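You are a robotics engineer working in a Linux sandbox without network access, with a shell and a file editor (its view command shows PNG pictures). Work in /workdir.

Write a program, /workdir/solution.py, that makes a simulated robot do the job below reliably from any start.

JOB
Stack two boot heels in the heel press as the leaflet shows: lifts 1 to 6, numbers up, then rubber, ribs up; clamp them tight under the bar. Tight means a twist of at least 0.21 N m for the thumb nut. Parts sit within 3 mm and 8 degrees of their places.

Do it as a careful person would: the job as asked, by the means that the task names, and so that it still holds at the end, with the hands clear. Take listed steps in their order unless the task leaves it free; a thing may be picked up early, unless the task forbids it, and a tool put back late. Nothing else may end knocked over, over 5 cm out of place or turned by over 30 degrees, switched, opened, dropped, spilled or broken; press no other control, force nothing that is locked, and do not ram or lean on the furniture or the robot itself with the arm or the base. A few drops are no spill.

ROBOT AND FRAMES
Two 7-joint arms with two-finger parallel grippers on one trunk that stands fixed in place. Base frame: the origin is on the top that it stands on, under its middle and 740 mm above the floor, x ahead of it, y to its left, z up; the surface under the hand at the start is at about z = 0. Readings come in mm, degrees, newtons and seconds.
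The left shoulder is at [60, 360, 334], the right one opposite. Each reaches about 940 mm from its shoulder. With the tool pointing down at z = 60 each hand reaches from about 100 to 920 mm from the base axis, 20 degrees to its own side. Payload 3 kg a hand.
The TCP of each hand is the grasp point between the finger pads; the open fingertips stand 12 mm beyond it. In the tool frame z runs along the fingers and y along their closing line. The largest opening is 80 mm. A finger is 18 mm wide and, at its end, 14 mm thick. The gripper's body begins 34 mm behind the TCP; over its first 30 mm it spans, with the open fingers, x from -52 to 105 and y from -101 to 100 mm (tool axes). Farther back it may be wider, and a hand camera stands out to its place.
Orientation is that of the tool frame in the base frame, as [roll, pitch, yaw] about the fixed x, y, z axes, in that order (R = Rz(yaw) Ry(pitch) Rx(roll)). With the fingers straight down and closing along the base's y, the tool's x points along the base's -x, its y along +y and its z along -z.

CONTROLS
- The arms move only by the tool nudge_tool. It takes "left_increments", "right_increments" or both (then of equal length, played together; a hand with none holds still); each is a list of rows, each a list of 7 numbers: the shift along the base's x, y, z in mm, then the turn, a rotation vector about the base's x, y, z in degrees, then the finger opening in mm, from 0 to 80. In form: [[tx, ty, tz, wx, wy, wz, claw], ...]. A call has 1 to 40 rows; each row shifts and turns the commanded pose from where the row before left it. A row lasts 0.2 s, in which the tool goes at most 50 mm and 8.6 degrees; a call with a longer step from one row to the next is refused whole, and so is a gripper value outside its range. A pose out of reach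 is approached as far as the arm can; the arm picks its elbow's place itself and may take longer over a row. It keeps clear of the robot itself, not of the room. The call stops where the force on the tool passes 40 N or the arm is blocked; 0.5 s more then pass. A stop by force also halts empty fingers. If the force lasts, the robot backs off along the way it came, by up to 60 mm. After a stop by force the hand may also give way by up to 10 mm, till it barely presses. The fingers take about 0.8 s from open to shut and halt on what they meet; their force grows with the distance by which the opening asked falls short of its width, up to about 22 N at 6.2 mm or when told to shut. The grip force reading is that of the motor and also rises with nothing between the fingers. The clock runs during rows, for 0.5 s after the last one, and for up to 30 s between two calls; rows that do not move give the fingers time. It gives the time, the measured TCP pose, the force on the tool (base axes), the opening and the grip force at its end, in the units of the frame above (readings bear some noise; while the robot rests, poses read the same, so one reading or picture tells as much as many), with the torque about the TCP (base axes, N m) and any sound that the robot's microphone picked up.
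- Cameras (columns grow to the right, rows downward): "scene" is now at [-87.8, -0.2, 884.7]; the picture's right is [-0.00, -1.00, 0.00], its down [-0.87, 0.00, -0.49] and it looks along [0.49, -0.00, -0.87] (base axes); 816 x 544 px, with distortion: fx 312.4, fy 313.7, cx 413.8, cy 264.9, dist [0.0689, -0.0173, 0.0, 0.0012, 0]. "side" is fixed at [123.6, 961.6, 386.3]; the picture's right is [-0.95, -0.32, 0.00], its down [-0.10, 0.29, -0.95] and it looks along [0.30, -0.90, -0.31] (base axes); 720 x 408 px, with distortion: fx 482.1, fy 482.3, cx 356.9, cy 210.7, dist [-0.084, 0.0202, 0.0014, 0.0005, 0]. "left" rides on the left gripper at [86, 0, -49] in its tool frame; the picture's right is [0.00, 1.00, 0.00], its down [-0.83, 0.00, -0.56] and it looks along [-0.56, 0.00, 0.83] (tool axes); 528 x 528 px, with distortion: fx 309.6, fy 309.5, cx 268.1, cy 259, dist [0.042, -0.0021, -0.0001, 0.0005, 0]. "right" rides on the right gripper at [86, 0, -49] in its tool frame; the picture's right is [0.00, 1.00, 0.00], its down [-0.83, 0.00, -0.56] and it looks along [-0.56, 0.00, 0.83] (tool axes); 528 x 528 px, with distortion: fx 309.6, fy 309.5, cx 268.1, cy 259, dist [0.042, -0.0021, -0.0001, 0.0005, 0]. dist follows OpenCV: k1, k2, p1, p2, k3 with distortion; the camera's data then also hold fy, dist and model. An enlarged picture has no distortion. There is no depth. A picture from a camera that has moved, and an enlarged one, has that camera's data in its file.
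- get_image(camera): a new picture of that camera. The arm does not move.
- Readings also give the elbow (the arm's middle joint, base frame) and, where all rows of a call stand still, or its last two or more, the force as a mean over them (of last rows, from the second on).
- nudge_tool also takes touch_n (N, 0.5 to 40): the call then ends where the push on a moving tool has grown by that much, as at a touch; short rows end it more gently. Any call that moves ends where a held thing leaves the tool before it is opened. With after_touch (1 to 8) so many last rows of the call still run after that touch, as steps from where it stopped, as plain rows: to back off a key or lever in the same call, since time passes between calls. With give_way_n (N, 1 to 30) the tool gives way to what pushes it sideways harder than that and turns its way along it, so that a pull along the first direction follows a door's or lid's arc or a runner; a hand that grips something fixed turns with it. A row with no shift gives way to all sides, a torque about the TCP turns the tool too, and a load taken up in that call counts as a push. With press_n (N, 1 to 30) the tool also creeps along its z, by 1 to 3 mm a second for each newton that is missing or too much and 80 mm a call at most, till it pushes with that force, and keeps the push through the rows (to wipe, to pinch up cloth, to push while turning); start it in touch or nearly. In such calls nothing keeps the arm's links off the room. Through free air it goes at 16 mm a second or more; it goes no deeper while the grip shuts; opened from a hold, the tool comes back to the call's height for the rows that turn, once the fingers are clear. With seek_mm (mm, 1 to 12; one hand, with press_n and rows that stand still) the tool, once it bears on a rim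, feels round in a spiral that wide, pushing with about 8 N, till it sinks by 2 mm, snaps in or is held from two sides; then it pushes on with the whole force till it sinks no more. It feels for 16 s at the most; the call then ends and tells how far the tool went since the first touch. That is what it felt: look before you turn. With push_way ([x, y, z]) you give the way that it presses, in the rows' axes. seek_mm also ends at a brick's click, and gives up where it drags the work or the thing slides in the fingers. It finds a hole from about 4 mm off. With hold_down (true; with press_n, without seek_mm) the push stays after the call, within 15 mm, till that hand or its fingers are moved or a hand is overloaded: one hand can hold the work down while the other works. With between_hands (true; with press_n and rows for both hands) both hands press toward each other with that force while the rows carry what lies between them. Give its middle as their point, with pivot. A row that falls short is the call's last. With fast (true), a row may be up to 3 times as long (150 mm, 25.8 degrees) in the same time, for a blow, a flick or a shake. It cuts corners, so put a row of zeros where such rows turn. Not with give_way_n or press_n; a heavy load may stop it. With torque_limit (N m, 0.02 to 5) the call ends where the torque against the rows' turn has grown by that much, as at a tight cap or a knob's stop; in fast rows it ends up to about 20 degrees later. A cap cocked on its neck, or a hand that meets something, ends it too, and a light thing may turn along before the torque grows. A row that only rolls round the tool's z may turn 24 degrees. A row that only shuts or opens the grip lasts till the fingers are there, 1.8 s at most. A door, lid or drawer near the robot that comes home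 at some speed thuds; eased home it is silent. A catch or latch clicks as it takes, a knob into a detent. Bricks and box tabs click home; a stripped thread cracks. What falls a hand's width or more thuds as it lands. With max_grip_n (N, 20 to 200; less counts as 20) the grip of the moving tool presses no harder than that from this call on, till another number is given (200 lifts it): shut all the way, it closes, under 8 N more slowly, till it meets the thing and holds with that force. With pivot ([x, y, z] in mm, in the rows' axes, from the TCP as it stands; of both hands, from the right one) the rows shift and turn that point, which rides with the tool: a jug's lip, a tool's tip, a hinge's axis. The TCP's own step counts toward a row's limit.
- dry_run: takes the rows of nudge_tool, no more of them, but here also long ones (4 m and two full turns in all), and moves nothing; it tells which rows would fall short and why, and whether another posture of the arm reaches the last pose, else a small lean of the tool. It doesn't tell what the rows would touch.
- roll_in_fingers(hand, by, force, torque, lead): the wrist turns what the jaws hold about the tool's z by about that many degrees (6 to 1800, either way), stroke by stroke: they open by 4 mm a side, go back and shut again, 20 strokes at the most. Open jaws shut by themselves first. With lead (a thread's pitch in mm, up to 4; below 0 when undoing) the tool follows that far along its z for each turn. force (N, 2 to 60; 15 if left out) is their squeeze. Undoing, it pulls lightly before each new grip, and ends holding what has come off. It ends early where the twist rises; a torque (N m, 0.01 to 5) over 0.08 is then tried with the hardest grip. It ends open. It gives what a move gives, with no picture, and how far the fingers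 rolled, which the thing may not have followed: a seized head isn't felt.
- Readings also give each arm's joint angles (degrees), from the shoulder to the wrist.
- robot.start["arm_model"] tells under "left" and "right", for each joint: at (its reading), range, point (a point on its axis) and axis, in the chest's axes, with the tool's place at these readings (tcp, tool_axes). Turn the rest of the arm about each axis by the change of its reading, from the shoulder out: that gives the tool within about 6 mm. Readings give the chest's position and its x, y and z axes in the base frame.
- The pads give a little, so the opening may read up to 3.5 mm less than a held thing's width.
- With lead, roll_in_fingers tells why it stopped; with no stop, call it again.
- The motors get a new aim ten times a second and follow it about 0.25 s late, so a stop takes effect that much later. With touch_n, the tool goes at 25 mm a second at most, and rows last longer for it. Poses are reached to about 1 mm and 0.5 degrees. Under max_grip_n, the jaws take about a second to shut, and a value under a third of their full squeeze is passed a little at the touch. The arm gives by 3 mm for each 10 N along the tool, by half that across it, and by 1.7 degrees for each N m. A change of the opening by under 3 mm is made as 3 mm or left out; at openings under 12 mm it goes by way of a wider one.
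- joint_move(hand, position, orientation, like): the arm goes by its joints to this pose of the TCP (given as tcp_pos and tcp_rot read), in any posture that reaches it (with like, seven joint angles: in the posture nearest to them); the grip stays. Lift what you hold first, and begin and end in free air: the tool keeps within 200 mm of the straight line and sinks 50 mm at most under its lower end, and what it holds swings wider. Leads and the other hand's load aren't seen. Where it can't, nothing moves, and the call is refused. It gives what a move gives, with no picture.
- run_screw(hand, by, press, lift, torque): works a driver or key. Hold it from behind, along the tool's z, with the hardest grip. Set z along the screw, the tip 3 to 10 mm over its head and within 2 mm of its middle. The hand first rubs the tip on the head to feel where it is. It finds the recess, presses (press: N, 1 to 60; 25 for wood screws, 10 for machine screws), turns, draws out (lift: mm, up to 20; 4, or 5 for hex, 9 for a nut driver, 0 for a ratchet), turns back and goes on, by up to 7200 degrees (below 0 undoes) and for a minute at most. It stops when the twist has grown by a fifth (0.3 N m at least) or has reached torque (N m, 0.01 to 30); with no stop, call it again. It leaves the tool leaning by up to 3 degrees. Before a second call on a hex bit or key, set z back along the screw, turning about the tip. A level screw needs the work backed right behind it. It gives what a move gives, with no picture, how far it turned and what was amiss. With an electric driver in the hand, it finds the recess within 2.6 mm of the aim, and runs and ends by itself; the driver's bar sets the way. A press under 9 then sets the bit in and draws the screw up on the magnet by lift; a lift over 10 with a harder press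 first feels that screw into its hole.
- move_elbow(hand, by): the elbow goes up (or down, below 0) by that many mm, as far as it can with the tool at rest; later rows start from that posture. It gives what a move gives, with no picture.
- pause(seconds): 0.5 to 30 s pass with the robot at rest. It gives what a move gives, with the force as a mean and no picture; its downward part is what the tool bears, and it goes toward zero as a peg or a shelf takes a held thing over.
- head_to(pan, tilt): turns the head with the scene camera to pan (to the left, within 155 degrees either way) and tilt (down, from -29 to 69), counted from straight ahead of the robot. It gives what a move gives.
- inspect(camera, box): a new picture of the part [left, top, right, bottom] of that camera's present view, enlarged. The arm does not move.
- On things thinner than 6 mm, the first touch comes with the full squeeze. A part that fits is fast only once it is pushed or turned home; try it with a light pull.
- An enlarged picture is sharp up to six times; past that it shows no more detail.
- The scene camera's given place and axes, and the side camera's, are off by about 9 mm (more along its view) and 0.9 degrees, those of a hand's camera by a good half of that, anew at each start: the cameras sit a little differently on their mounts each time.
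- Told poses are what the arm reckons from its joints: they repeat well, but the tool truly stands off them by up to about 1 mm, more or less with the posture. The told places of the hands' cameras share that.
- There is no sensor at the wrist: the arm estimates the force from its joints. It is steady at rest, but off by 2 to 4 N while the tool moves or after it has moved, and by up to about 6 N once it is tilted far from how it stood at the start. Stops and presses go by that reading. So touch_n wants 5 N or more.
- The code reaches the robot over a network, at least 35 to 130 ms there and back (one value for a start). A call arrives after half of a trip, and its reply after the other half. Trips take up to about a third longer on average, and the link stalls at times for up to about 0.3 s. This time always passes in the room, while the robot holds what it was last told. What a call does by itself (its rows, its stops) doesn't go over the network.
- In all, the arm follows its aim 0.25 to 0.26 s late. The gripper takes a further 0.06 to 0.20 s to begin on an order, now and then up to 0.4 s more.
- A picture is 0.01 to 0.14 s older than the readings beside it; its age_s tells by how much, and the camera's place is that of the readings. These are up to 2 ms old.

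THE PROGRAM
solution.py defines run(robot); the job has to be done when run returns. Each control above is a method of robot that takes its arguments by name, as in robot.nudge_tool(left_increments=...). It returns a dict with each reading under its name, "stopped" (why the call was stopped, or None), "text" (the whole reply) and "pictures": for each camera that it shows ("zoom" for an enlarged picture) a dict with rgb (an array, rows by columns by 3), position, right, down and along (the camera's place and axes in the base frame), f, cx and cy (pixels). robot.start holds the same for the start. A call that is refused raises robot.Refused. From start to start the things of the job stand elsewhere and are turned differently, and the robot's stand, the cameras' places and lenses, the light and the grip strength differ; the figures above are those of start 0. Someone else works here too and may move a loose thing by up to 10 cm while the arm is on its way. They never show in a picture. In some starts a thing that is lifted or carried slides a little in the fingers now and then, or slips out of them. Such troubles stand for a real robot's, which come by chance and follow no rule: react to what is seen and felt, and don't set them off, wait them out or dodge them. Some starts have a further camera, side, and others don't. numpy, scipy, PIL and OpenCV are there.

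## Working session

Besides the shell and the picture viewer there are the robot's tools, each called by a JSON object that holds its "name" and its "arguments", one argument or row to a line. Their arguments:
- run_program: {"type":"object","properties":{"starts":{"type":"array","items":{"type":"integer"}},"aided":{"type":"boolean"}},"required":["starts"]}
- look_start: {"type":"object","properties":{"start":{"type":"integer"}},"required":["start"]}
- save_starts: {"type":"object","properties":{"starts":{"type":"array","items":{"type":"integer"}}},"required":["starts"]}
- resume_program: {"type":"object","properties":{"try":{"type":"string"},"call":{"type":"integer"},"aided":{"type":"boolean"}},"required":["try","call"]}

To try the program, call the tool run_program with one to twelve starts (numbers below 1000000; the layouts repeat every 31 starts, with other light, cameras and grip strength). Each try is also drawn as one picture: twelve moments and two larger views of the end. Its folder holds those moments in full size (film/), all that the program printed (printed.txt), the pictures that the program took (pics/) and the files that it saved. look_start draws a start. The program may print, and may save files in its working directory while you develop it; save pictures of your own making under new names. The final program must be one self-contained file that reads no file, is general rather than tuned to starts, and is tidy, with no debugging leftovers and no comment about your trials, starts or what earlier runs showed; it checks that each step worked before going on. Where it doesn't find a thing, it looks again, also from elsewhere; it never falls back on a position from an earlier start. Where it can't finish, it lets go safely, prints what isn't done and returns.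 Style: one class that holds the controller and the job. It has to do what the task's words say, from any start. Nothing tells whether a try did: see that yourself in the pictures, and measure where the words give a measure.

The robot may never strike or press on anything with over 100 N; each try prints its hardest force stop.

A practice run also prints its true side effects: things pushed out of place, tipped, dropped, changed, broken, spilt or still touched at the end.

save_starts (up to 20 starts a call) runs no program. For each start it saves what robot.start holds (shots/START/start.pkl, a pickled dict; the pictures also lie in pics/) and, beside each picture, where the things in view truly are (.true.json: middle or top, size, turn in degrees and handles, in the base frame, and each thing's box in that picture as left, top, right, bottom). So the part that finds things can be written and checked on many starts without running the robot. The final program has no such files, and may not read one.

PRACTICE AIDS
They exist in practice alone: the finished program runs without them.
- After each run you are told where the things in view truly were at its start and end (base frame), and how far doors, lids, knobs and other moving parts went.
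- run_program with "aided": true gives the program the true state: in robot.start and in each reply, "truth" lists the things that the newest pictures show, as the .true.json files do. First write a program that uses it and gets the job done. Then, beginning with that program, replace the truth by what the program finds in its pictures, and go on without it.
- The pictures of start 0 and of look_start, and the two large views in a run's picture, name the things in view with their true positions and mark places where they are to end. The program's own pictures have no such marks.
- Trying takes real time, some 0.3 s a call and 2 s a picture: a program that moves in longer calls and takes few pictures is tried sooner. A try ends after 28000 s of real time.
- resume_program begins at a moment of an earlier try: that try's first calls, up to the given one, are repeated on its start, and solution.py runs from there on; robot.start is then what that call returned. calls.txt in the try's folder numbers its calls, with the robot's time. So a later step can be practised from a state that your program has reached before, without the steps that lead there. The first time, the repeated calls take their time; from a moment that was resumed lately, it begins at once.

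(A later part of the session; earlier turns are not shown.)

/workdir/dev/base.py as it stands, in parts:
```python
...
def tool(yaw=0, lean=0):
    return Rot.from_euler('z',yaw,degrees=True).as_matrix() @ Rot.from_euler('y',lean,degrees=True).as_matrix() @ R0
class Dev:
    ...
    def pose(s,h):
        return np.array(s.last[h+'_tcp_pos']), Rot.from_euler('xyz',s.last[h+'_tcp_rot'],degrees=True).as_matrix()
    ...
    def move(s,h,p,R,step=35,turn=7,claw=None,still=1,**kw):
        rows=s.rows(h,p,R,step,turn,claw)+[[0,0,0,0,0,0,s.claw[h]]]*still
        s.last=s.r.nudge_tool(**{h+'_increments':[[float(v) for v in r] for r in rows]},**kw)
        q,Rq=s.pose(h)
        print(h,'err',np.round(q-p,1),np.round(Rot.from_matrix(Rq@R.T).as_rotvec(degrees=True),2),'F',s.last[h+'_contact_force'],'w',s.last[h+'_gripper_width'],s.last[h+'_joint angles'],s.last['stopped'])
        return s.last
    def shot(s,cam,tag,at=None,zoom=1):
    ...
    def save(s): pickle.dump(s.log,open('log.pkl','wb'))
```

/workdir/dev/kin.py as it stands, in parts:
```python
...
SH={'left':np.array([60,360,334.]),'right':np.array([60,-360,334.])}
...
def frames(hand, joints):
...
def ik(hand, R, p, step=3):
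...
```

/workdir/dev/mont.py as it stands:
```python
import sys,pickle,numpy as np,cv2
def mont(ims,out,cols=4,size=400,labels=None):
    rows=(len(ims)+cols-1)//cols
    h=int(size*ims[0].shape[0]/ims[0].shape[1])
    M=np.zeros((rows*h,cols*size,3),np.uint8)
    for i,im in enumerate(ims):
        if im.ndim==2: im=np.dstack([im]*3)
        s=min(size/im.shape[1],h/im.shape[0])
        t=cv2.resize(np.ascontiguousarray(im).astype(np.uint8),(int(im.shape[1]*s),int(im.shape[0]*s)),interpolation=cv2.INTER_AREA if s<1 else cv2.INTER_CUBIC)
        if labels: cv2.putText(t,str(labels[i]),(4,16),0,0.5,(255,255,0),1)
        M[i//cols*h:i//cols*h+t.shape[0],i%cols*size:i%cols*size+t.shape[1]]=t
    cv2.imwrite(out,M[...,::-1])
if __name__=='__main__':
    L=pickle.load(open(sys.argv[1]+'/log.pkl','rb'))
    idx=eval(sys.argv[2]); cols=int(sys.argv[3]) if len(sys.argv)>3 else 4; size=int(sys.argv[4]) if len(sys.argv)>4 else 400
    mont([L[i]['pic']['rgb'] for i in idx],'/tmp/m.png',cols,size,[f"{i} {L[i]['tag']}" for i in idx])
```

View /tmp/m.png

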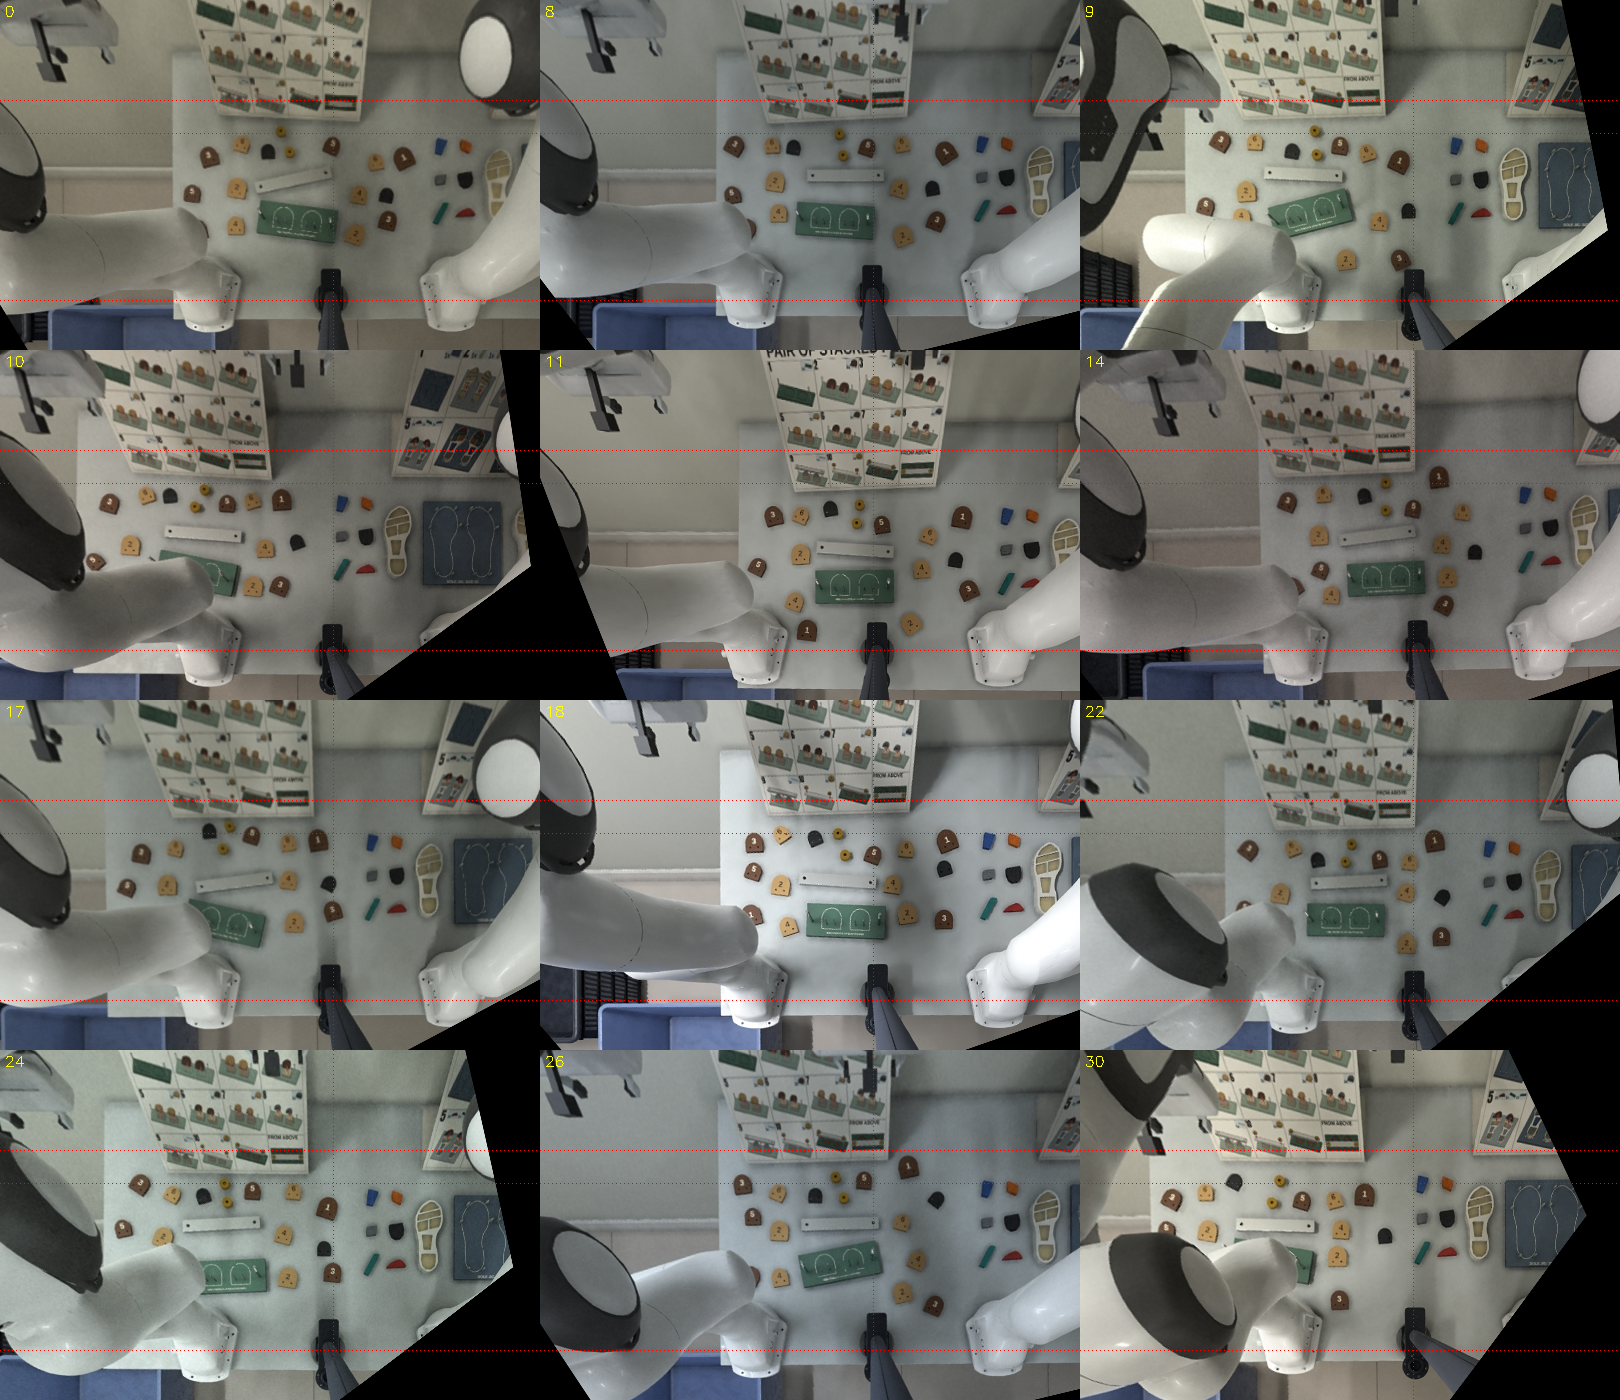

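```bash
cd /workdir/dev; cat > col.py <<'EOF'
def chain(link,a,b,r,n): return [(link,*p,r) for p in np.linspace(a,b,n)]
SPH=np.array(
 chain(0,(0,0,-190),(0,0,-40),58,5)+chain(1,(0,0,-70),(0,0,70),60,4)+chain(1,(0,-70,0),(0,-200,0),58,4)
 +chain(2,(0,0,-90),(50,0,-30),58,2)+chain(3,(0,0,-55),(0,0,55),58,3)+chain(3,(-60,50,0),(-82,170,0),58,4)
 +chain(4,(0,65,-160),(0,90,-60),36,4)+chain(4,(0,0,0),(0,80,0),50,3)
 +chain(5,(88,-35,0),(88,35,0),46,3)+chain(5,(44,0,0),(44,0,0),46,1)
 +chain(7,(0,0,-130),(0,0,-130),46,1)+chain(7,(-58,0,-125),(-58,0,-125),30,1)
 +chain(7,(0,-76,-76),(0,76,-76),30,5)+chain(7,(0,-80,-54),(0,80,-54),22,7)
 +chain(7,(86,0,-52),(86,0,-52),24,1)+chain(7,(35,0,-85),(62,0,-66),14,2)
 +chain(7,(0,-42,-20),(0,42,-20),16,4)+chain(7,(0,-40,0),(0,40,0),13,4))
LINK=SPH[:,0].astype(int); RAD=SPH[:,4]
def spheres(hand,J):
    F=frames(hand,J)
    return np.concatenate([F[l][1][...,None,:]+SPH[LINK==l,1:4]@np.swapaxes(F[l][0],-1,-2) for l in np.unique(LINK)],-2)
def base_spheres(hand):
    return SH[hand]+np.array([[0,0,-290],[-70,0,-290]]),np.array([76,76.])
PA,PB=np.nonzero(((LINK[:,None]<=1)&(LINK[None]>=4))|((LINK[:,None]<=3)&(LINK[None]==7))|((LINK[:,None]==4)&(SPH[:,3:4]<-50)&(LINK[None]==7)&(SPH[None,:,3]>-100))|((LINK[:,None]==2)&(LINK[None]==5)))
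def selfgap(hand,J,detail=False):
    S=spheres(hand,J)
    d=np.linalg.norm(S[...,PA,:]-S[...,PB,:],axis=-1)-RAD[PA]-RAD[PB]
    b,br=base_spheres(hand); m=LINK>=3
    db=(np.linalg.norm(S[...,m,None,:]-b,axis=-1)-RAD[m,None]-br).min(-1)
    dm=np.hypot(S[...,0]+10,S[...,1])-RAD-45
    if detail:
        k=d.argmin(); return (round(d.min()),int(PA[k]),int(LINK[PA[k]]),int(PB[k]),int(LINK[PB[k]])),round(db.min()),round(dm.min())
    return np.minimum(np.minimum(d.min(-1),db.min(-1)),dm.min(-1))
EOF
cd ..; (cat dev/base.py; sed '/^if __name__/,$d' dev/kin.py; cat dev/col.py) > solution.py; cat >> solution.py <<'EOF'
def jm(d,h,J):
    R,p=frames(h,J)[-1]; t=time.time(); t0=d.last['time']
    try:
        d.last=d.r.joint_move(hand=h,position=[float(v) for v in p],orientation=[float(v) for v in Rot.from_matrix(R).as_euler('xyz',degrees=True)],like=[float(v) for v in J])
    except d.r.Refused as e:
        return 'refused '+str(e)[:150]
    q,Rq=d.pose(h)
    return 'dJ %.1f dp %s t %.1f %s'%(abs(np.array(d.last[h+'_joint angles'])-J).max(),np.round(q-p,1),d.last['time']-t0,d.last['stopped'])
def run(robot):
    d=Dev(robot); rng=np.random.default_rng(0)
    h='right'
    d.move(h,[450,0,380],tool())
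    for i in range(4):
        d.last=robot.pause(seconds=.5); print(d.last[h+'_tcp_pos'],d.last[h+'_tcp_rot'])
    for dz in(-20,-1,-.5,.5,.3,.3,.3):
        d.last=robot.nudge_tool(right_increments=[[dz,dz,dz,0,0,0,80]]); o=[d.last[h+'_tcp_pos']]
        for i in range(3):
            d.last=robot.pause(seconds=.5); o.append(d.last[h+'_tcp_pos'])
        print(dz,o,d.last[h+'_tcp_rot'])
    print(jm(d,h,np.array([-40,-30,0,135,0,75,0.]))); print(d.last['text'][-400:])
    for i in range(3):
        d.last=robot.pause(seconds=.5); print(d.last[h+'_tcp_pos'],d.last[h+'_tcp_rot'])
    d.last=robot.nudge_tool(right_increments=[[0,0,0,0,0,0,80]]);print(d.last[h+'_tcp_pos'],d.last[h+'_tcp_rot'])
    h='left'; home=np.array([0,-20,0,150,0,50,0.])
    n=0
    while n<60:
        p=np.array([rng.uniform(60,260),rng.uniform(120,620),rng.uniform(130,170)])
        if p[1]<260 and p[0]>150: continue
        R=tool(rng.uniform(-120,120),rng.uniform(-10,30)); J=ik(h,R,p,1)
        if not len(J): continue
        J=J[(abs(J[:,1])<70)&(abs(J[:,0])<120)&(J[:,3]<172)&(abs(J[:,2])<90)]
        if not len(J): continue
        g=selfgap(h,J); J=J[(g>-15)&(g<45)]
        if not len(J): continue
        j=J[rng.integers(len(J))]; n+=1
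        print(n,np.round(p),np.round(j),selfgap(h,j,True),jm(d,h,j))
        jm(d,h,home)
EOF
```

```text
(no output)
```

{"name": "run_program", "arguments": {
  "starts": [0]
}}

```text
start 0: the program ran to its end; ended at 363 s after 158 calls; force stops 0; side effects: none; picture: runs/006_start0/film.png
truly, at the start (base frame, mm): heel press middle [232.0, 97.0, 44.0], turned -98.0 degrees; heel lift middle [211.0, 397.0, 4.0], turned -77.0 degrees; heel lift middle [426.0, -219.0, 4.0], turned -65.0 degrees; heel lift middle [197.0, -75.0, 4.0], turned -110.0 degrees; heel lift middle [335.0, 277.0, 4.0], turned -100.0 degrees; heel lift middle [238.0, -172.0, 4.0], turned -104.0 degrees; heel lift middle [428.0, 360.0, 4.0], turned -75.0 degrees; heel lift middle [315.0, -86.0, 4.0], turned -101.0 degrees; heel lift middle [223.0, 281.0, 4.0], turned -90.0 degrees; heel lift middle [461.0, -7.0, 4.0], turned -114.0 degrees; heel lift middle [318.0, 409.0, 4.0], turned -97.0 degrees; heel lift middle [465.0, 262.0, 4.0], turned -106.0 degrees; heel lift middle [413.0, -136.0, 4.0], turned -79.0 degrees; rubber top piece middle [444.0, 185.0, 3.0], turned -88.0 degrees; rubber top piece middle [314.0, -169.0, 3.0], turned -101.0 degrees; clamp bar middle [356.0, 109.0, 6.0], turned -78.0 degrees
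truly, at the end (base frame, mm): heel press middle [232.0, 97.0, 44.0], turned -98.0 degrees; heel lift middle [211.0, 397.0, 4.0], turned -77.0 degrees; heel lift middle [426.0, -219.0, 4.0], turned -65.0 degrees; heel lift middle [197.0, -75.0, 4.0], turned -110.0 degrees; heel lift middle [335.0, 277.0, 4.0], turned -100.0 degrees; heel lift middle [238.0, -172.0, 4.0], turned -104.0 degrees; heel lift middle [428.0, 360.0, 4.0], turned -75.0 degrees; heel lift middle [315.0, -86.0, 4.0], turned -101.0 degrees; heel lift middle [223.0, 281.0, 4.0], turned -90.0 degrees; heel lift middle [461.0, -7.0, 4.0], turned -114.0 degrees; heel lift middle [318.0, 409.0, 4.0], turned -97.0 degrees; heel lift middle [465.0, 262.0, 4.0], turned -106.0 degrees; heel lift middle [413.0, -136.0, 4.0], turned -79.0 degrees; rubber top piece middle [444.0, 185.0, 3.0], turned -88.0 degrees; rubber top piece middle [314.0, -169.0, 3.0], turned -101.0 degrees; clamp bar middle [356.0, 109.0, 6.0], turned -78.0 degrees
moved
42 [180. 515. 137.] [-20.  -7. -20. 162. 163. -26. 112.] ((32, 2, 0, 35, 7), 90, 204) dJ 4.9 dp [ 0.1 -0.7 -0.6] t 4.7 None
43 [152. 595. 131.] [ -14.  -50.  -75.  172.  -60.   59. -133.] ((-5, 5, 1, 25, 4), 176, 200) refused it found no way there; nothing moved
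44 [151. 546. 156.] [-92. -15.  56. 164. 161. -25. 106.] ((35, 8, 1, 30, 5), 110, 207) dJ 3.3 dp [-0.6 -0.6 -0.3] t 4.8 None
45 [248. 521. 135.] [-109.  -19.   72.  159. -160.  -20.   35.] ((43, 8, 1, 31, 5), 134, 201) dJ 0.4 dp [-0.5  0.1 -0.1] t 4.5 None
46 [173. 609. 147.] [-15. -48. -71. 171. -56.  52.  86.] ((7, 5, 1, 25, 4), 173, 201) dJ 2.9 dp [-0.2 -0.4  0. ] t 2.8 None
47 [ 97. 511. 141.] [ -64.   -3.   10.  164.  162.  -33. -203.] ((26, 2, 0, 35, 7), 67, 250) dJ 8.9 dp [-0.3 -0.  -0.4] t 5.5 None
48 [ 63. 176. 136.] [  32.  -27.   52.  170. -144.  -24. -166.] ((0, 8, 1, 30, 5), 84, 47) refused it found no way there; nothing moved
49 [102. 185. 135.] [  43.  -16.   22.  170. -158.  -21.  -38.] ((22, 3, 0, 34, 7), 112, 94) refused it found no way there; nothing moved
50 [ 96. 506. 131.] [-107.  -14.   19.  171. -162.  -23.   90.] ((3, 2, 0, 35, 7), 57, 215) refused it found no way there; nothing moved
51 [213. 360. 152.] [ -54.  -21.   53.  166. -162.  -33.  111.] ((9, 8, 1, 29, 5), 77, 130) refused it found no way there; nothing moved
52 [222. 574. 160.] [ 18. -45. -68. 163. -56.  77.  -2.] ((44, 5, 1, 25, 4), 175, 192) dJ 2.9 dp [ 0.4 -0.   0.2] t 2.6 None
53 [227. 502. 140.] [ -89.  -26.   38.  172. -137.  -17.  -25.] ((7, 8, 1, 31, 5), 137, 168) refused it found no way there; nothing moved
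54 [239. 550. 151.] [ 13. -45. -62. 171. -63.  67. -22.] ((8, 5, 1, 25, 4), 150, 192) dJ 0.2 dp [ 0.3 -0.3 -0.4] t 2.5 None
55 [170. 581. 143.] [  0. -53. -77. 165. -52.  73.  40.] ((35, 5, 1, 25, 4), 157, 193) dJ 3.7 dp [-0.7  0.2 -0.1] t 2.9 None
56 [242. 268. 147.] [  98.  -14.  -66.  159.  160.  -31. -114.] ((42, 5, 1, 29, 5), 117, 231) refused it found no way there; nothing moved
57 [196. 321. 150.] [ 67. -25. -45. 171. 155. -32. -91.] ((-5, 5, 1, 29, 5), 64, 228) refused it found no way there; nothing moved
58 [253. 381. 160.] [ 47. -64. -71. 172. -51.  83.  42.] ((14, 5, 1, 25, 4), 137, 208) dJ 0.4 dp [-0.1 -0.4  0.3] t 2.8 None
59 [191. 588. 157.] [  4. -45. -59. 172. -69.  72. -29.] ((-1, 5, 1, 25, 4), 146, 192) refused it found no way there; nothing moved
60 [197. 520. 156.] [-117.  -23.   72.  158. -163.  -32.   81.] ((36, 8, 1, 35, 7), 113, 200) dJ 0.4 dp [-0.3 -0.3 -0.3] t 4.5 None
```

```bash
cd /workdir; d=$(ls -d runs/* | tail -1); cut -c1-230 $d/printed.txt | sed 's/  */ /g'
```

```text
right err [-0.6 0.4 0. ] [-0. -0. 0.] F [1.1, -1.4, 1.0] w 80.1 [32.7, -4.9, 9.8, 117.0, 0.9, 67.7, 42.1] None
[449.8, 0.3, 379.9] [-180.0, 0.0, -180.0]
[449.8, 0.3, 379.9] [-180.0, 0.0, -180.0]
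[449.8, 0.3, 379.9] [-180.0, 0.0, -180.0]
[449.8, 0.3, 379.9] [-180.0, 0.0, -180.0]
-20 [[430.2, -20.3, 359.9], [430.1, -20.2, 360.1], [430.1, -20.2, 360.2], [430.1, -20.2, 360.2]] [-180.0, 0.0, -180.0]
-1 [[429.1, -21.1, 358.7], [429.2, -21.1, 358.8], [429.2, -21.1, 358.8], [429.2, -21.1, 358.8]] [-180.0, 0.0, -180.0]
-0.5 [[428.5, -21.4, 358.8], [428.6, -21.4, 358.8], [428.6, -21.5, 358.8], [428.6, -21.5, 358.8]] [-180.0, 0.0, -180.0]
0.5 [[428.6, -21.5, 358.8], [428.6, -21.5, 358.8], [428.6, -21.5, 358.8], [428.6, -21.5, 358.8]] [-180.0, 0.0, -180.0]
0.3 [[429.3, -20.6, 359.6], [429.3, -20.7, 359.7], [429.3, -20.7, 359.7], [429.3, -20.7, 359.7]] [-180.0, 0.0, -180.0]
0.3 [[429.3, -20.6, 359.7], [429.3, -20.7, 359.7], [429.3, -20.7, 359.7], [429.3, -20.7, 359.7]] [-180.0, 0.0, -180.0]
0.3 [[429.3, -20.7, 359.7], [429.3, -20.6, 359.7], [429.3, -20.7, 359.7], [429.3, -20.6, 359.7]] [-180.0, 0.0, -180.0]
dJ 1.1 dp [-0.4 -0.2 0.3] t 2.8 None
.5]
right_tcp_rot: [179.9, 0.1, 140.0]
right_contact_force: [0.8, 0.2, -0.2]
right_wrist_torque: [0.0, 0.22, -0.15]
right_gripper_width: 80.1
right_grasp_force: 0.0
right_joint angles: [-38.9, -30.0, -1.0, 135.0, -0.4, 74.9, 0.3]
right_elbow: [-8.0, -307.1, 649.2]
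chest position: [-0.0, -0.1, 334.1]
chest axes: [[1.0, -0.0002, 0.0], [0.0002, 1.0, 0.0], [0.0, 0.0, 1.0]]
head pan, tilt: [-0.2, 60.6]
[361.6, -613.2, 422.3] [-179.9, 0.0, 140.0]
[361.6, -613.2, 422.4] [-179.9, 0.0, 140.0]
[361.6, -613.2, 422.3] [-179.9, 0.0, 140.0]
[361.6, -613.2, 422.3] [-179.9, 0.0, 140.0]
1 [169. 588. 163.] [-45. -23. -3. 171. 141. -10. 50.] ((44, 5, 1, 31, 5), 150, 194) dJ 5.3 dp [-0.9 -0.5 -0. ] t 4.1 None
2 [238. 587. 144.] [-10. -31. -54. 172. -44. 39. -4.] ((44, 5, 1, 24, 4), 174, 197) dJ 0.5 dp [-0.4 0.6 0.2] t 2.3 None
3 [179. 289. 146.] [ 62. -19. -21. 172. 164. -28. -30.] ((0, 2, 0, 39, 7), 59, 212) refused it found no way there; nothing moved
4 [106. 146. 146.] [ 115. -12. -29. 162. 161. -23. -149.] ((47, 1, 0, 47, 7), 93, 26) dJ 3.2 dp [-0. -0.2 -0.3] t 4.5 None
5 [133. 173. 155.] [ 32. -18. 24. 167. -155. -25. -44.] ((36, 8, 1, 34, 7), 139, 104) dJ 1.6 dp [-0.1 0.2 -0.1] t 4.4 None
6 [143. 487. 158.] [ -32. -22. -9. 172. 163. -29. -102.] ((16, 2, 0, 39, 7), 81, 209) refused it found no way there; nothing moved
7 [206. 584. 169.] [ -88. -24. 12. 172. -126. -13. -63.] ((44, 8, 1, 31, 5), 164, 172) dJ 2.2 dp [-0.1 -0.7 0.1] t 3.8 None
8 [149. 586. 132.] [ -4. -68. -82. 168. -68. 82. 37.] ((-7, 5, 1, 25, 4), 137, 195) refused it found no way there; nothing moved
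9 [ 85. 552. 132.] [-60. -7. -7. 164. 159. -23. 104.] ((34, 2, 0, 35, 7), 87, 238) dJ 6.7 dp [0.3 0. 0. ] t 4.7 None
10 [236. 375. 144.] [ -37. -13. 22. 166. -163. -26. -92.] ((21, 2, 0, 39, 7), 84, 202) dJ 1.1 dp [-0.3 -0.2 0.1] t 4.7 None
11 [ 97. 560. 162.] [-12. -57. -68. 169. -54. 89. 15.] ((23, 5, 1, 25, 4), 127, 198) dJ 3.3 dp [ 0.1 -0.4 0. ] t 2.6 None
12 [210. 550. 140.] [-109. -20. 62. 161. -162. -18. 30.] ((31, 8, 1, 31, 5), 138, 198) dJ 6.1 dp [-0.2 0.3 -0.5] t 4.8 None
13 [242. 401. 153.] [ -72. -24. 63. 163. -160. -31. 78.] ((23, 8, 1, 29, 5), 94, 131) dJ 3.9 dp [-0.2 0.3 -0.2] t 4.4 None
14 [ 78. 611. 153.] [-43. -23. -40. 166. 150. -14. 6.] ((28, 5, 1, 31, 5), 158, 197) dJ 6.1 dp [-0.1 -0.5 -0.4] t 4.4 None
15 [256. 415. 143.] [ -86. -30. 78. 160. -156. -30. 73.] ((36, 8, 1, 30, 5), 97, 120) dJ 4.6 dp [-0.5 -0.1 -0.4] t 4.3 None
16 [ 75. 155. 165.] [ 34. -16. 30. 165. -146. -32. -115.] ((33, 8, 1, 39, 7), 120, 48) dJ 0.4 dp [-0. 0.1 0.1] t 4.2 None
17 [161. 515. 134.] [-116. -15. 46. 167. -150. -25. 100.] ((20, 8, 1, 30, 5), 88, 219) dJ 0.9 dp [-0.2 -0.5 0.4] t 4.8 None
18 [158. 614. 137.] [ -7. -65. -87. 162. -56. 71. 77.] ((34, 5, 1, 25, 4), 175, 196) dJ 4.8 dp [ 0. -0. -0.4] t 3.2 None
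19 [156. 527. 154.] [ 5. -67. -74. 170. -57. 93. 30.] ((10, 5, 1, 25, 4), 123, 192) dJ 1.9 dp [-0.2 0.3 0.7] t 2.9 None
20 [224. 611. 164.] [ 25. -46. -72. 160. -66. 83. -14.] ((45, 5, 1, 25, 4), 189, 194) dJ 3.6 dp [-0.3 -0.2 -0.8] t 2.8 None
21 [255. 372. 160.] [ -36. -11. 14. 163. -158. -31. -122.] ((32, 2, 0, 39, 7), 105, 218) dJ 2.7 dp [-0.1 0.2 -0. ] t 4.4 None
22 [200. 267. 161.] [ 79. -22. -24. 171. 150. -31. -81.] ((18, 5, 1, 29, 5), 93, 170) refused it found no way there; nothing moved
23 [197. 532. 166.] [ -2. -22. -44. 163. 155. -28. -182.] ((42, 5, 1, 30, 5), 119, 194) dJ 6.5 dp [-0.4 -0.2 0.1] t 4.9 None
24 [174. 533. 151.] [ 2. -64. -80. 166. -48. 83. 55.] ((32, 5, 1, 25, 4), 136, 193) dJ 1.0 dp [-0. 0.1 0.1] t 3.1 None
25 [130. 206. 146.] [106. -23. -39. 170. 160. -25. -33.] ((8, 5, 1, 30, 5), 84, 102) refused it found no way there; nothing moved
26 [126. 208. 157.] [ 111. -18. -39. 166. 163. -32. -124.] ((25, 2, 0, 47, 7), 97, 91) refused it found no way there; nothing moved
27 [189. 426. 133.] [ -78. -25. 60. 170. -160. -26. 80.] ((-15, 2, 0, 35, 7), 49, 143) refused it found no way there; nothing moved
28 [108. 531. 153.] [-117. -16. 34. 165. -162. -29. 75.] ((16, 2, 0, 35, 7), 87, 216) dJ 1.3 dp [ 0.3 -0.3 0.1] t 5.2 None
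29 [ 75. 129. 153.] [119. -22. -39. 166. -10. 61. 18.] ((102, 3, 0, 47, 7), 162, 1) dJ 4.5 dp [-0. 0.1 0.2] t 4.0 None
30 [ 93. 546. 163.] [-65. -13. 1. 164. 163. -30. 105.] ((27, 3, 0, 35, 7), 103, 214) dJ 4.6 dp [-0.1 -0.6 0.1] t 4.6 None
31 [177. 486. 151.] [ 17. -22. -48. 168. 147. -33. -189.] ((12, 5, 1, 29, 5), 88, 192) refused it found no way there; nothing moved
32 [199. 468. 138.] [ 1. -2. -64. 162. -158. -31. -149.] ((28, 2, 0, 39, 7), 78, 193) refused it found no way there; nothing moved
33 [166. 541. 149.] [ 12. -17. -60. 161. 150. -31. -206.] ((40, 5, 1, 29, 5), 114, 192) dJ 6.2 dp [-0. 0.2 -0.4] t 5.7 None
34 [173. 588. 146.] [-117. -31. 53. 169. -133. -14. -9.] ((15, 8, 1, 31, 5), 148, 182) refused it found no way there; nothing moved
35 [187. 514. 154.] [ 18. -18. -64. 160. 158. -33. 80.] ((39, 5, 1, 29, 5), 113, 192) dJ 1.7 dp [ 0.1 -0. 0. ] t 4.5 None
36 [148. 507. 150.] [-25. -16. -24. 167. 163. -28. 71.] ((37, 5, 1, 29, 5), 91, 208) refused it found no way there; nothing moved
37 [147. 501. 155.] [-108. -34. 62. 168. -158. -30. 69.] ((-3, 8, 1, 30, 5), 79, 161) refused it found no way there; nothing moved
38 [219. 414. 135.] [ -61. -16. 37. 168. -162. -24. 39.] ((17, 2, 0, 35, 7), 73, 191) dJ 1.9 dp [-0.1 0.1 -0. ] t 4.5 None
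39 [157. 474. 143.] [ -10. -18. -31. 170. 160. -27. -108.] ((13, 5, 1, 30, 5), 71, 197) refused it found no way there; nothing moved
40 [136. 179. 147.] [ -7. -18. 55. 166. -141. -33. -139.] ((26, 8, 1, 29, 5), 97, 89) dJ 0.4 dp [-0.4 0.2 -0.1] t 4.1 None
41 [210. 454. 147.] [ -78. -31. 54. 170. -156. -24. 45.] ((-7, 8, 1, 30, 5), 88, 123) refused it found no way there; nothing moved
42 [180. 515. 137.] [-20. -7. -20. 162. 163. -26. 112.] ((32, 2, 0, 35, 7), 90, 204) dJ 4.9 dp [ 0.1 -0.7 -0.6] t 4.7 None
43 [152. 595. 131.] [ -14. -50. -75. 172. -60. 59. -133.] ((-5, 5, 1, 25, 4), 176, 200) refused it found no way there; nothing moved
44 [151. 546. 156.] [-92. -15. 56. 164. 161. -25. 106.] ((35, 8, 1, 30, 5), 110, 207) dJ 3.3 dp [-0.6 -0.6 -0.3] t 4.8 None
45 [248. 521. 135.] [-109. -19. 72. 159. -160. -20. 35.] ((43, 8, 1, 31, 5), 134, 201) dJ 0.4 dp [-0.5 0.1 -0.1] t 4.5 None
46 [173. 609. 147.] [-15. -48. -71. 171. -56. 52. 86.] ((7, 5, 1, 25, 4), 173, 201) dJ 2.9 dp [-0.2 -0.4 0. ] t 2.8 None
47 [ 97. 511. 141.] [ -64. -3. 10. 164. 162. -33. -203.] ((26, 2, 0, 35, 7), 67, 250) dJ 8.9 dp [-0.3 -0. -0.4] t 5.5 None
48 [ 63. 176. 136.] [ 32. -27. 52. 170. -144. -24. -166.] ((0, 8, 1, 30, 5), 84, 47) refused it found no way there; nothing moved
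49 [102. 185. 135.] [ 43. -16. 22. 170. -158. -21. -38.] ((22, 3, 0, 34, 7), 112, 94) refused it found no way there; nothing moved
50 [ 96. 506. 131.] [-107. -14. 19. 171. -162. -23. 90.] ((3, 2, 0, 35, 7), 57, 215) refused it found no way there; nothing moved
51 [213. 360. 152.] [ -54. -21. 53. 166. -162. -33. 111.] ((9, 8, 1, 29, 5), 77, 130) refused it found no way there; nothing moved
52 [222. 574. 160.] [ 18. -45. -68. 163. -56. 77. -2.] ((44, 5, 1, 25, 4), 175, 192) dJ 2.9 dp [ 0.4 -0. 0.2] t 2.6 None
53 [227. 502. 140.] [ -89. -26. 38. 172. -137. -17. -25.] ((7, 8, 1, 31, 5), 137, 168) refused it found no way there; nothing moved
54 [239. 550. 151.] [ 13. -45. -62. 171. -63. 67. -22.] ((8, 5, 1, 25, 4), 150, 192) dJ 0.2 dp [ 0.3 -0.3 -0.4] t 2.5 None
55 [170. 581. 143.] [ 0. -53. -77. 165. -52. 73. 40.] ((35, 5, 1, 25, 4), 157, 193) dJ 3.7 dp [-0.7 0.2 -0.1] t 2.9 None
56 [242. 268. 147.] [ 98. -14. -66. 159. 160. -31. -114.] ((42, 5, 1, 29, 5), 117, 231) refused it found no way there; nothing moved
57 [196. 321. 150.] [ 67. -25. -45. 171. 155. -32. -91.] ((-5, 5, 1, 29, 5), 64, 228) refused it found no way there; nothing moved
58 [253. 381. 160.] [ 47. -64. -71. 172. -51. 83. 42.] ((14, 5, 1, 25, 4), 137, 208) dJ 0.4 dp [-0.1 -0.4 0.3] t 2.8 None
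59 [191. 588. 157.] [ 4. -45. -59. 172. -69. 72. -29.] ((-1, 5, 1, 25, 4), 146, 192) refused it found no way there; nothing moved
60 [197. 520. 156.] [-117. -23. 72. 158. -163. -32. 81.] ((36, 8, 1, 35, 7), 113, 200) dJ 0.4 dp [-0.3 -0.3 -0.3] t 4.5 None
```

```bash
cd /workdir; cat dev/base.py > solution.py; cat >> solution.py <<'EOF'
def rz(a): return Rot.from_euler('z',a,degrees=True).as_matrix()
def brief(r): return ' | '.join(l for l in r['text'].split('\n') if not l.startswith(('left','chest','head','right_elbow')))
def run(robot):
    d=Dev(robot); h='right'
    cmd={}
    def go(p,R,claw=None,step=30,still=2,**kw):
        p=np.array(p,float)
        p0,Rc=cmd.get('c',d.pose(h)); dd=p-p0; w=Rot.from_matrix(R@Rc.T).as_rotvec(degrees=True)
        n=int(max(1,np.ceil(np.linalg.norm(dd)/step),np.ceil(np.linalg.norm(w)/7)))
        if claw is not None: d.claw[h]=claw
        d.last=robot.nudge_tool(right_increments=[[*map(float,dd/n),*map(float,w/n),d.claw[h]]]*n+[[0,0,0,0,0,0,d.claw[h]]]*still,**kw)
        cmd['c']=(p,R) if not d.last['stopped'] else d.pose(h)
        print(np.round(d.pose(h)[0]-p,1),d.last[h+'_contact_force'],d.last[h+'_gripper_width'],d.last['stopped'])
        return d.last
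    P=np.array([231.2,96.7,0]); T=rz(-97.7)
    go([400,0,280],tool())
    R=tool(0); g=np.array([437.7,118.5,0])
    go(g+[0,0,60],R,44); d.shot(h,'nut'); go(g+[0,0,13.5],R); d.shot(h,'nut',g+[0,0,10],2); go(g+[0,0,13.5],R,0,still=5); go(g+[0,0,125],R); d.shot(h,'nut',g+[0,0,120],2)
    s=P+T@[98,-6,0]; R=tool(40)
    go(s+[0,0,125],R); d.shot(h,'hov'); go(s+[0,0,110],R); d.shot(h,'hov',s+[0,0,95],2)
    print(brief(go(s+[0,0,90],R,step=1,still=0,touch_n=6)))
    d.shot(h,'on',s+[0,0,95],2); d.shot('side','on',s+[0,0,90],6)
    for by in(360,720,1800,1800,1800):
        r=d.last=robot.roll_in_fingers(hand=h,by=by,force=15,torque=.15,lead=1.25); print(by,brief(r)); print([k for k in r if not k.startswith(('left','right_'))])
        d.shot(h,'roll',s+[0,0,90],2); d.shot('side','roll',s+[0,0,90],6)
    cmd.clear(); p,R=d.pose(h); d.claw[h]=40; go(p+[0,0,50],R)
    x,y,yaw,L,W=(426,-219,-65,62,58)
    R=tool(yaw+90,20); g=np.array([x-.5,y,0])+rz(yaw)@[0,-1,0]
    go(g+[0,0,140],R,W+12); go(g+[0,0,50],R); d.shot(h,'above')
    print(brief(go(g+[0,0,10],R,step=2,still=0,touch_n=6)))
    go(g+[0,0,15.8],R); go(g+[0,0,15.8],R,0,still=5); d.shot(h,'grip'); go(g+[0,0,115],R)
    t=P+T@[-42,4,0]; R=tool(-7.7,20); go(t+[0,0,115],R); go(t+[0,0,95],R); d.shot(h,'hover'); d.shot(h,'hover',t+[-25,0,60],1.7)
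    print(brief(go(t+[0,0,57],R,step=1.5,still=0,touch_n=6))); d.shot(h,'in',t+[-25,0,40],1.7);d.shot('side','in',t+[0,0,60],5)
    print(brief(go(cmd['c'][0],R,W+5,still=4))); d.shot(h,'open');d.shot('side','in',t+[0,0,60],5)
    go(t+[0,0,115],R)
    d.save()
EOF
```

```text
(no output)
```

{"name": "run_program", "arguments": {
  "starts": [0]
}}

```text
start 0: the program ran to its end; ended at 76 s after 50 calls; force stops 1, the hardest at 40 N; side effects: none; picture: runs/007_start0/film.png
truly, at the start (base frame, mm): heel press middle [232.0, 97.0, 44.0], turned -98.0 degrees; heel lift middle [211.0, 397.0, 4.0], turned -77.0 degrees; heel lift middle [426.0, -219.0, 4.0], turned -65.0 degrees; heel lift middle [197.0, -75.0, 4.0], turned -110.0 degrees; heel lift middle [335.0, 277.0, 4.0], turned -100.0 degrees; heel lift middle [238.0, -172.0, 4.0], turned -104.0 degrees; heel lift middle [428.0, 360.0, 4.0], turned -75.0 degrees; heel lift middle [315.0, -86.0, 4.0], turned -101.0 degrees; heel lift middle [223.0, 281.0, 4.0], turned -90.0 degrees; heel lift middle [461.0, -7.0, 4.0], turned -114.0 degrees; heel lift middle [318.0, 409.0, 4.0], turned -97.0 degrees; heel lift middle [465.0, 262.0, 4.0], turned -106.0 degrees; heel lift middle [413.0, -136.0, 4.0], turned -79.0 degrees; rubber top piece middle [444.0, 185.0, 3.0], turned -88.0 degrees; rubber top piece middle [314.0, -169.0, 3.0], turned -101.0 degrees; clamp bar middle [356.0, 109.0, 6.0], turned -78.0 degrees
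truly, at the end (base frame, mm): heel press middle [232.0, 97.0, 44.0], turned -98.0 degrees; heel lift middle [211.0, 397.0, 4.0], turned -77.0 degrees; heel lift middle [243.0, 137.0, 18.0], turned -98.0 degrees; heel lift middle [197.0, -75.0, 4.0], turned -110.0 degrees; heel lift middle [335.0, 277.0, 4.0], turned -100.0 degrees; heel lift middle [238.0, -172.0, 4.0], turned -104.0 degrees; heel lift middle [428.0, 360.0, 4.0], turned -75.0 degrees; heel lift middle [315.0, -86.0, 4.0], turned -101.0 degrees; heel lift middle [223.0, 281.0, 4.0], turned -90.0 degrees; heel lift middle [461.0, -7.0, 4.0], turned -114.0 degrees; heel lift middle [318.0, 409.0, 4.0], turned -97.0 degrees; heel lift middle [465.0, 262.0, 4.0], turned -106.0 degrees; heel lift middle [413.0, -136.0, 4.0], turned -79.0 degrees; rubber top piece middle [444.0, 185.0, 3.0], turned -88.0 degrees; rubber top piece middle [314.0, -169.0, 3.0], turned -101.0 degrees; clamp bar middle [356.0, 109.0, 6.0], turned -78.0 degrees
, -0.68] | right_wrist_torque: [-0.17, -0.14, -0.08] | right_gripper_width: 0.0 | right_grasp_force: 17.4 | right_joint angles: [30.6, 4.2, 34.8, 157.6, -7.3, 19.1, -87.8] | stops so far: 1, the hardest at 40 N | fingers rolled: 0.0 | strokes: 0 | stopped: the jaws are shut, and hold nothing
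['stopped', 'text', 'time', 'chest position', 'chest axes', 'head pan, tilt', 'stops so far', 'fingers rolled', 'strokes', 'pictures']
[-0.3  0.3  0. ] [0.5, 1.6, -0.8] 40.0 None
[-0.7  0.2  1.4] [-0.2, 0.5, -1.2] 70.0 None
[-0.7  0.3  1.4] [1.0, -0.6, 0.7] 70.0 None
[0.2 0.2 4.6] [0.9, 0.0, 1.3] 70.0 stopped in row 20 (right hand): the force on the tool changed by as much as was asked; the commanded pose now lies on the row's line, as far along as the tool got
time: 56.8 | right_tcp_pos: [424.8, -219.2, 14.6] | right_tcp_rot: [180.0, -20.0, -154.8] | right_contact_force: [0.9, 0.0, 1.3] | right_wrist_torque: [-0.07, 0.11, -0.27] | right_gripper_width: 70.0 | right_grasp_force: 0.1 | right_joint angles: [4.0, 24.8, 15.1, 141.4, -14.6, 35.6, 7.1] | right joints allow a turn about the tool's z of: [160.0, -250.0] | stops so far: 1, the hardest at 40 N | stopped in row 20 (right hand): the force on the tool changed by as much as was asked; the commanded pose now lies on the row's line, as far along as the tool got
[-0.1  0.  -0.3] [1.2, 0.3, 1.2] 70.0 None
[-0.1  0.  -0.4] [1.2, 0.3, 1.3] 56.3 None
[-0.5 -0.1 -0.4] [-0.3, 0.8, -1.7] 56.3 None
[ 0.  -0.3  0. ] [-0.4, -1.0, 0.6] 56.3 None
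[-0.3 -0.3  0.1] [-0.4, -1.3, 1.0] 56.3 None
[ 0.6  0.  -0.6] [3.2, -1.2, 1.1] 56.3 None
time: 72.8 | right_tcp_pos: [241.4, 137.8, 56.4] | right_tcp_rot: [179.9, -19.8, 172.0] | right_contact_force: [3.2, -1.2, 1.1] | right_wrist_torque: [0.12, -0.03, -0.01] | right_gripper_width: 56.3 | right_grasp_force: 22.8 | right_joint angles: [35.7, 31.7, 29.5, 126.3, 6.8, 32.3, 64.3] | right joints allow a turn about the tool's z of: [70.0, -320.0] | stops so far: 1, the hardest at 40 N
[ 0.4  0.  -0.8] [0.5, -0.9, 0.1] 63.3 None
time: 74.8 | right_tcp_pos: [241.2, 137.8, 56.2] | right_tcp_rot: [179.9, -19.8, 172.0] | right_contact_force: [0.5, -0.9, 0.1] | right_mean force: [0.8, -0.9, 0.21] | right_wrist_torque: [0.16, 0.06, -0.08] | right_gripper_width: 63.3 | right_grasp_force: 0.0 | right_joint angles: [35.8, 31.8, 29.5, 126.4, 6.8, 32.3, 64.3] | right joints allow a turn about the tool's z of: [70.0, -320.0] | stops so far: 1, the hardest at 40 N
[-0.1 -0.2 -1. ] [-0.4, -0.6, 1.7] 63.3 None
```

```bash
cd /workdir; d=$(ls -d runs/* | tail -1); cut -c1-900 $d/printed.txt | sed 's/right_//g; s/  */ /g' | head -32; python3 dev/mont.py $d "[1,2,3,5,6,7,8,10,12,16,18,19,20,21,22,23,24]" 6 266
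```

```text
[-0.3 -0.4 0.2] [0.6, -0.9, 0.6] 80.1 None
[-0.1 0.5 0.4] [0.1, 2.1, -1.0] 44.0 None
[0.2 0.4 0.8] [-0.9, 1.8, -0.6] 44.0 None
[0.3 0.4 0.8] [-1.0, 1.7, -0.7] 29.1 None
[ 0. -0.1 0.9] [0.3, 0.8, -0.4] 29.1 None
[-0. -0.2 0.7] [1.1, 1.0, -0.1] 29.1 None
[-1. 0. 0.5] [0.0, 2.2, -0.4] 29.1 None
[-0. 0.2 13.3] [-0.5, 0.5, 2.1] 29.1 stopped in row 9 (right hand): the force on the tool changed by as much as was asked; the commanded pose now lies on the row's line, as far along as the tool got
time: 17.7 | tcp_pos: [212.1, 0.6, 103.3] | tcp_rot: [-179.9, 0.1, -139.9] | contact_force: [-0.5, 0.5, 2.1] | wrist_torque: [0.09, -0.07, 0.02] | gripper_width: 29.1 | grasp_force: 21.9 | joint angles: [40.8, 3.3, 25.4, 157.8, -4.4, 19.3, 30.3] | right joints allow a turn about the tool's z of: [90.0, -240.0] | stopped in row 9 (right hand): the force on the tool changed by as much as was asked; the commanded pose now lies on the row's line, as far along as the tool got
360 time: 34.8 | tcp_pos: [212.5, 0.9, 101.2] | tcp_rot: [-180.0, 0.0, -19.9] | contact_force: [0.7, 1.0, -0.3] | wrist_torque: [-0.12, -0.05, -0.12] | gripper_width: 0.0 | grasp_force: 17.5 | joint angles: [30.6, 4.2, 34.8, 157.6, -7.3, 19.2, -87.9] | stops so far: 1, the hardest at 40 N | stopped: the force on the tool passed its limit at 40 N (the readings are from after the stop); the commanded pose is now the measured one | fingers rolled: 60.0 | strokes: 1
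['stopped', 'text', 'time', 'chest position', 'chest axes', 'head pan, tilt', 'stops so far', 'fingers rolled', 'strokes', 'pictures']
720 time: 37.0 | tcp_pos: [212.5, 0.8, 100.9] | tcp_rot: [-180.0, 0.0, -19.9] | contact_force: [-0.1, 0.6, -0.5] | mean force: [-0.13, 0.51, -0.39] | wrist_torque: [-0.17, -0.16, -0.07] | gripper_width: 0.0 | grasp_force: 17.5 | joint angles: [30.6, 4.2, 34.8, 157.6, -7.3, 19.1, -87.8] | stops so far: 1, the hardest at 40 N | fingers rolled: 0.0 | strokes: 0 | stopped: the jaws are shut, and hold nothing
['stopped', 'text', 'time', 'chest position', 'chest axes', 'head pan, tilt', 'stops so far', 'fingers rolled', 'strokes', 'pictures']
1800 time: 39.3 | tcp_pos: [212.5, 0.8, 100.9] | tcp_rot: [-180.0, 0.0, -19.9] | contact_force: [-0.1, 0.6, -0.6] | mean force: [-0.02, 0.6, -0.69] | wrist_torque: [-0.16, -0.14, -0.08] | gripper_width: 0.0 | grasp_force: 17.5 | joint angles: [30.6, 4.2, 34.8, 157.6, -7.3, 19.1, -87.8] | stops so far: 1, the hardest at 40 N | fingers rolled: 0.0 | strokes: 0 | stopped: the jaws are shut, and hold nothing
['stopped', 'text', 'time', 'chest position', 'chest axes', 'head pan, tilt', 'stops so far', 'fingers rolled', 'strokes', 'pictures']
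1800 time: 41.6 | tcp_pos: [212.5, 0.8, 100.9] | tcp_rot: [-180.0, 0.0, -19.9] | contact_force: [-0.1, 0.7, -0.8] | mean force: [-0.02, 0.64, -0.71] | wrist_torque: [-0.18, -0.15, -0.08] | gripper_width: 0.0 | grasp_force: 17.2 | joint angles: [30.6, 4.2, 34.8, 157.6, -7.3, 19.1, -87.8] | stops so far: 1, the hardest at 40 N | fingers rolled: 0.0 | strokes: 0 | stopped: the jaws are shut, and hold nothing
['stopped', 'text', 'time', 'chest position', 'chest axes', 'head pan, tilt', 'stops so far', 'fingers rolled', 'strokes', 'pictures']
1800 time: 43.9 | tcp_pos: [212.5, 0.8, 100.9] | tcp_rot: [-180.0, 0.0, -19.9] | contact_force: [-0.1, 0.6, -0.7] | mean force: [-0.03, 0.6, -0.68] | wrist_torque: [-0.17, -0.14, -0.08] | gripper_width: 0.0 | grasp_force: 17.4 | joint angles: [30.6, 4.2, 34.8, 157.6, -7.3, 19.1, -87.8] | stops so far: 1, the hardest at 40 N | fingers rolled: 0.0 | strokes: 0 | stopped: the jaws are shut, and hold nothing
['stopped', 'text', 'time', 'chest position', 'chest axes', 'head pan, tilt', 'stops so far', 'fingers rolled', 'strokes', 'pictures']
[-0.3 0.3 0. ] [0.5, 1.6, -0.8] 40.0 None
[-0.7 0.2 1.4] [-0.2, 0.5, -1.2] 70.0 None
[-0.7 0.3 1.4] [1.0, -0.6, 0.7] 70.0 None
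[0.2 0.2 4.6] [0.9, 0.0, 1.3] 70.0 stopped in row 20 (right hand): the force on the tool changed by as much as was asked; the commanded pose now lies on the row's line, as far along as the tool got
time: 56.8 | tcp_pos: [424.8, -219.2, 14.6] | tcp_rot: [180.0, -20.0, -154.8] | contact_force: [0.9, 0.0, 1.3] | wrist_torque: [-0.07, 0.11, -0.27] | gripper_width: 70.0 | grasp_force: 0.1 | joint angles: [4.0, 24.8, 15.1, 141.4, -14.6, 35.6, 7.1] | right joints allow a turn about the tool's z of: [160.0, -250.0] | stops so far: 1, the hardest at 40 N | stopped in row 20 (right hand): the force on the tool changed by as much as was asked; the commanded pose now lies on the row's line, as far along as the tool got
[-0.1 0. -0.3] [1.2, 0.3, 1.2] 70.0 None
[-0.1 0. -0.4] [1.2, 0.3, 1.3] 56.3 None
[-0.5 -0.1 -0.4] [-0.3, 0.8, -1.7] 56.3 None
[ 0. -0.3 0. ] [-0.4, -1.0, 0.6] 56.3 None
[-0.3 -0.3 0.1] [-0.4, -1.3, 1.0] 56.3 None
[ 0.6 0. -0.6] [3.2, -1.2, 1.1] 56.3 None
time: 72.8 | tcp_pos: [241.4, 137.8, 56.4] | tcp_rot: [179.9, -19.8, 172.0] | contact_force: [3.2, -1.2, 1.1] | wrist_torque: [0.12, -0.03, -0.01] | gripper_width: 56.3 | grasp_force: 22.8 | joint angles: [35.7, 31.7, 29.5, 126.3, 6.8, 32.3, 64.3] | right joints allow a turn about the tool's z of: [70.0, -320.0] | stops so far: 1, the hardest at 40 N
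[ 0.4 0. -0.8] [0.5, -0.9, 0.1] 63.3 None
```

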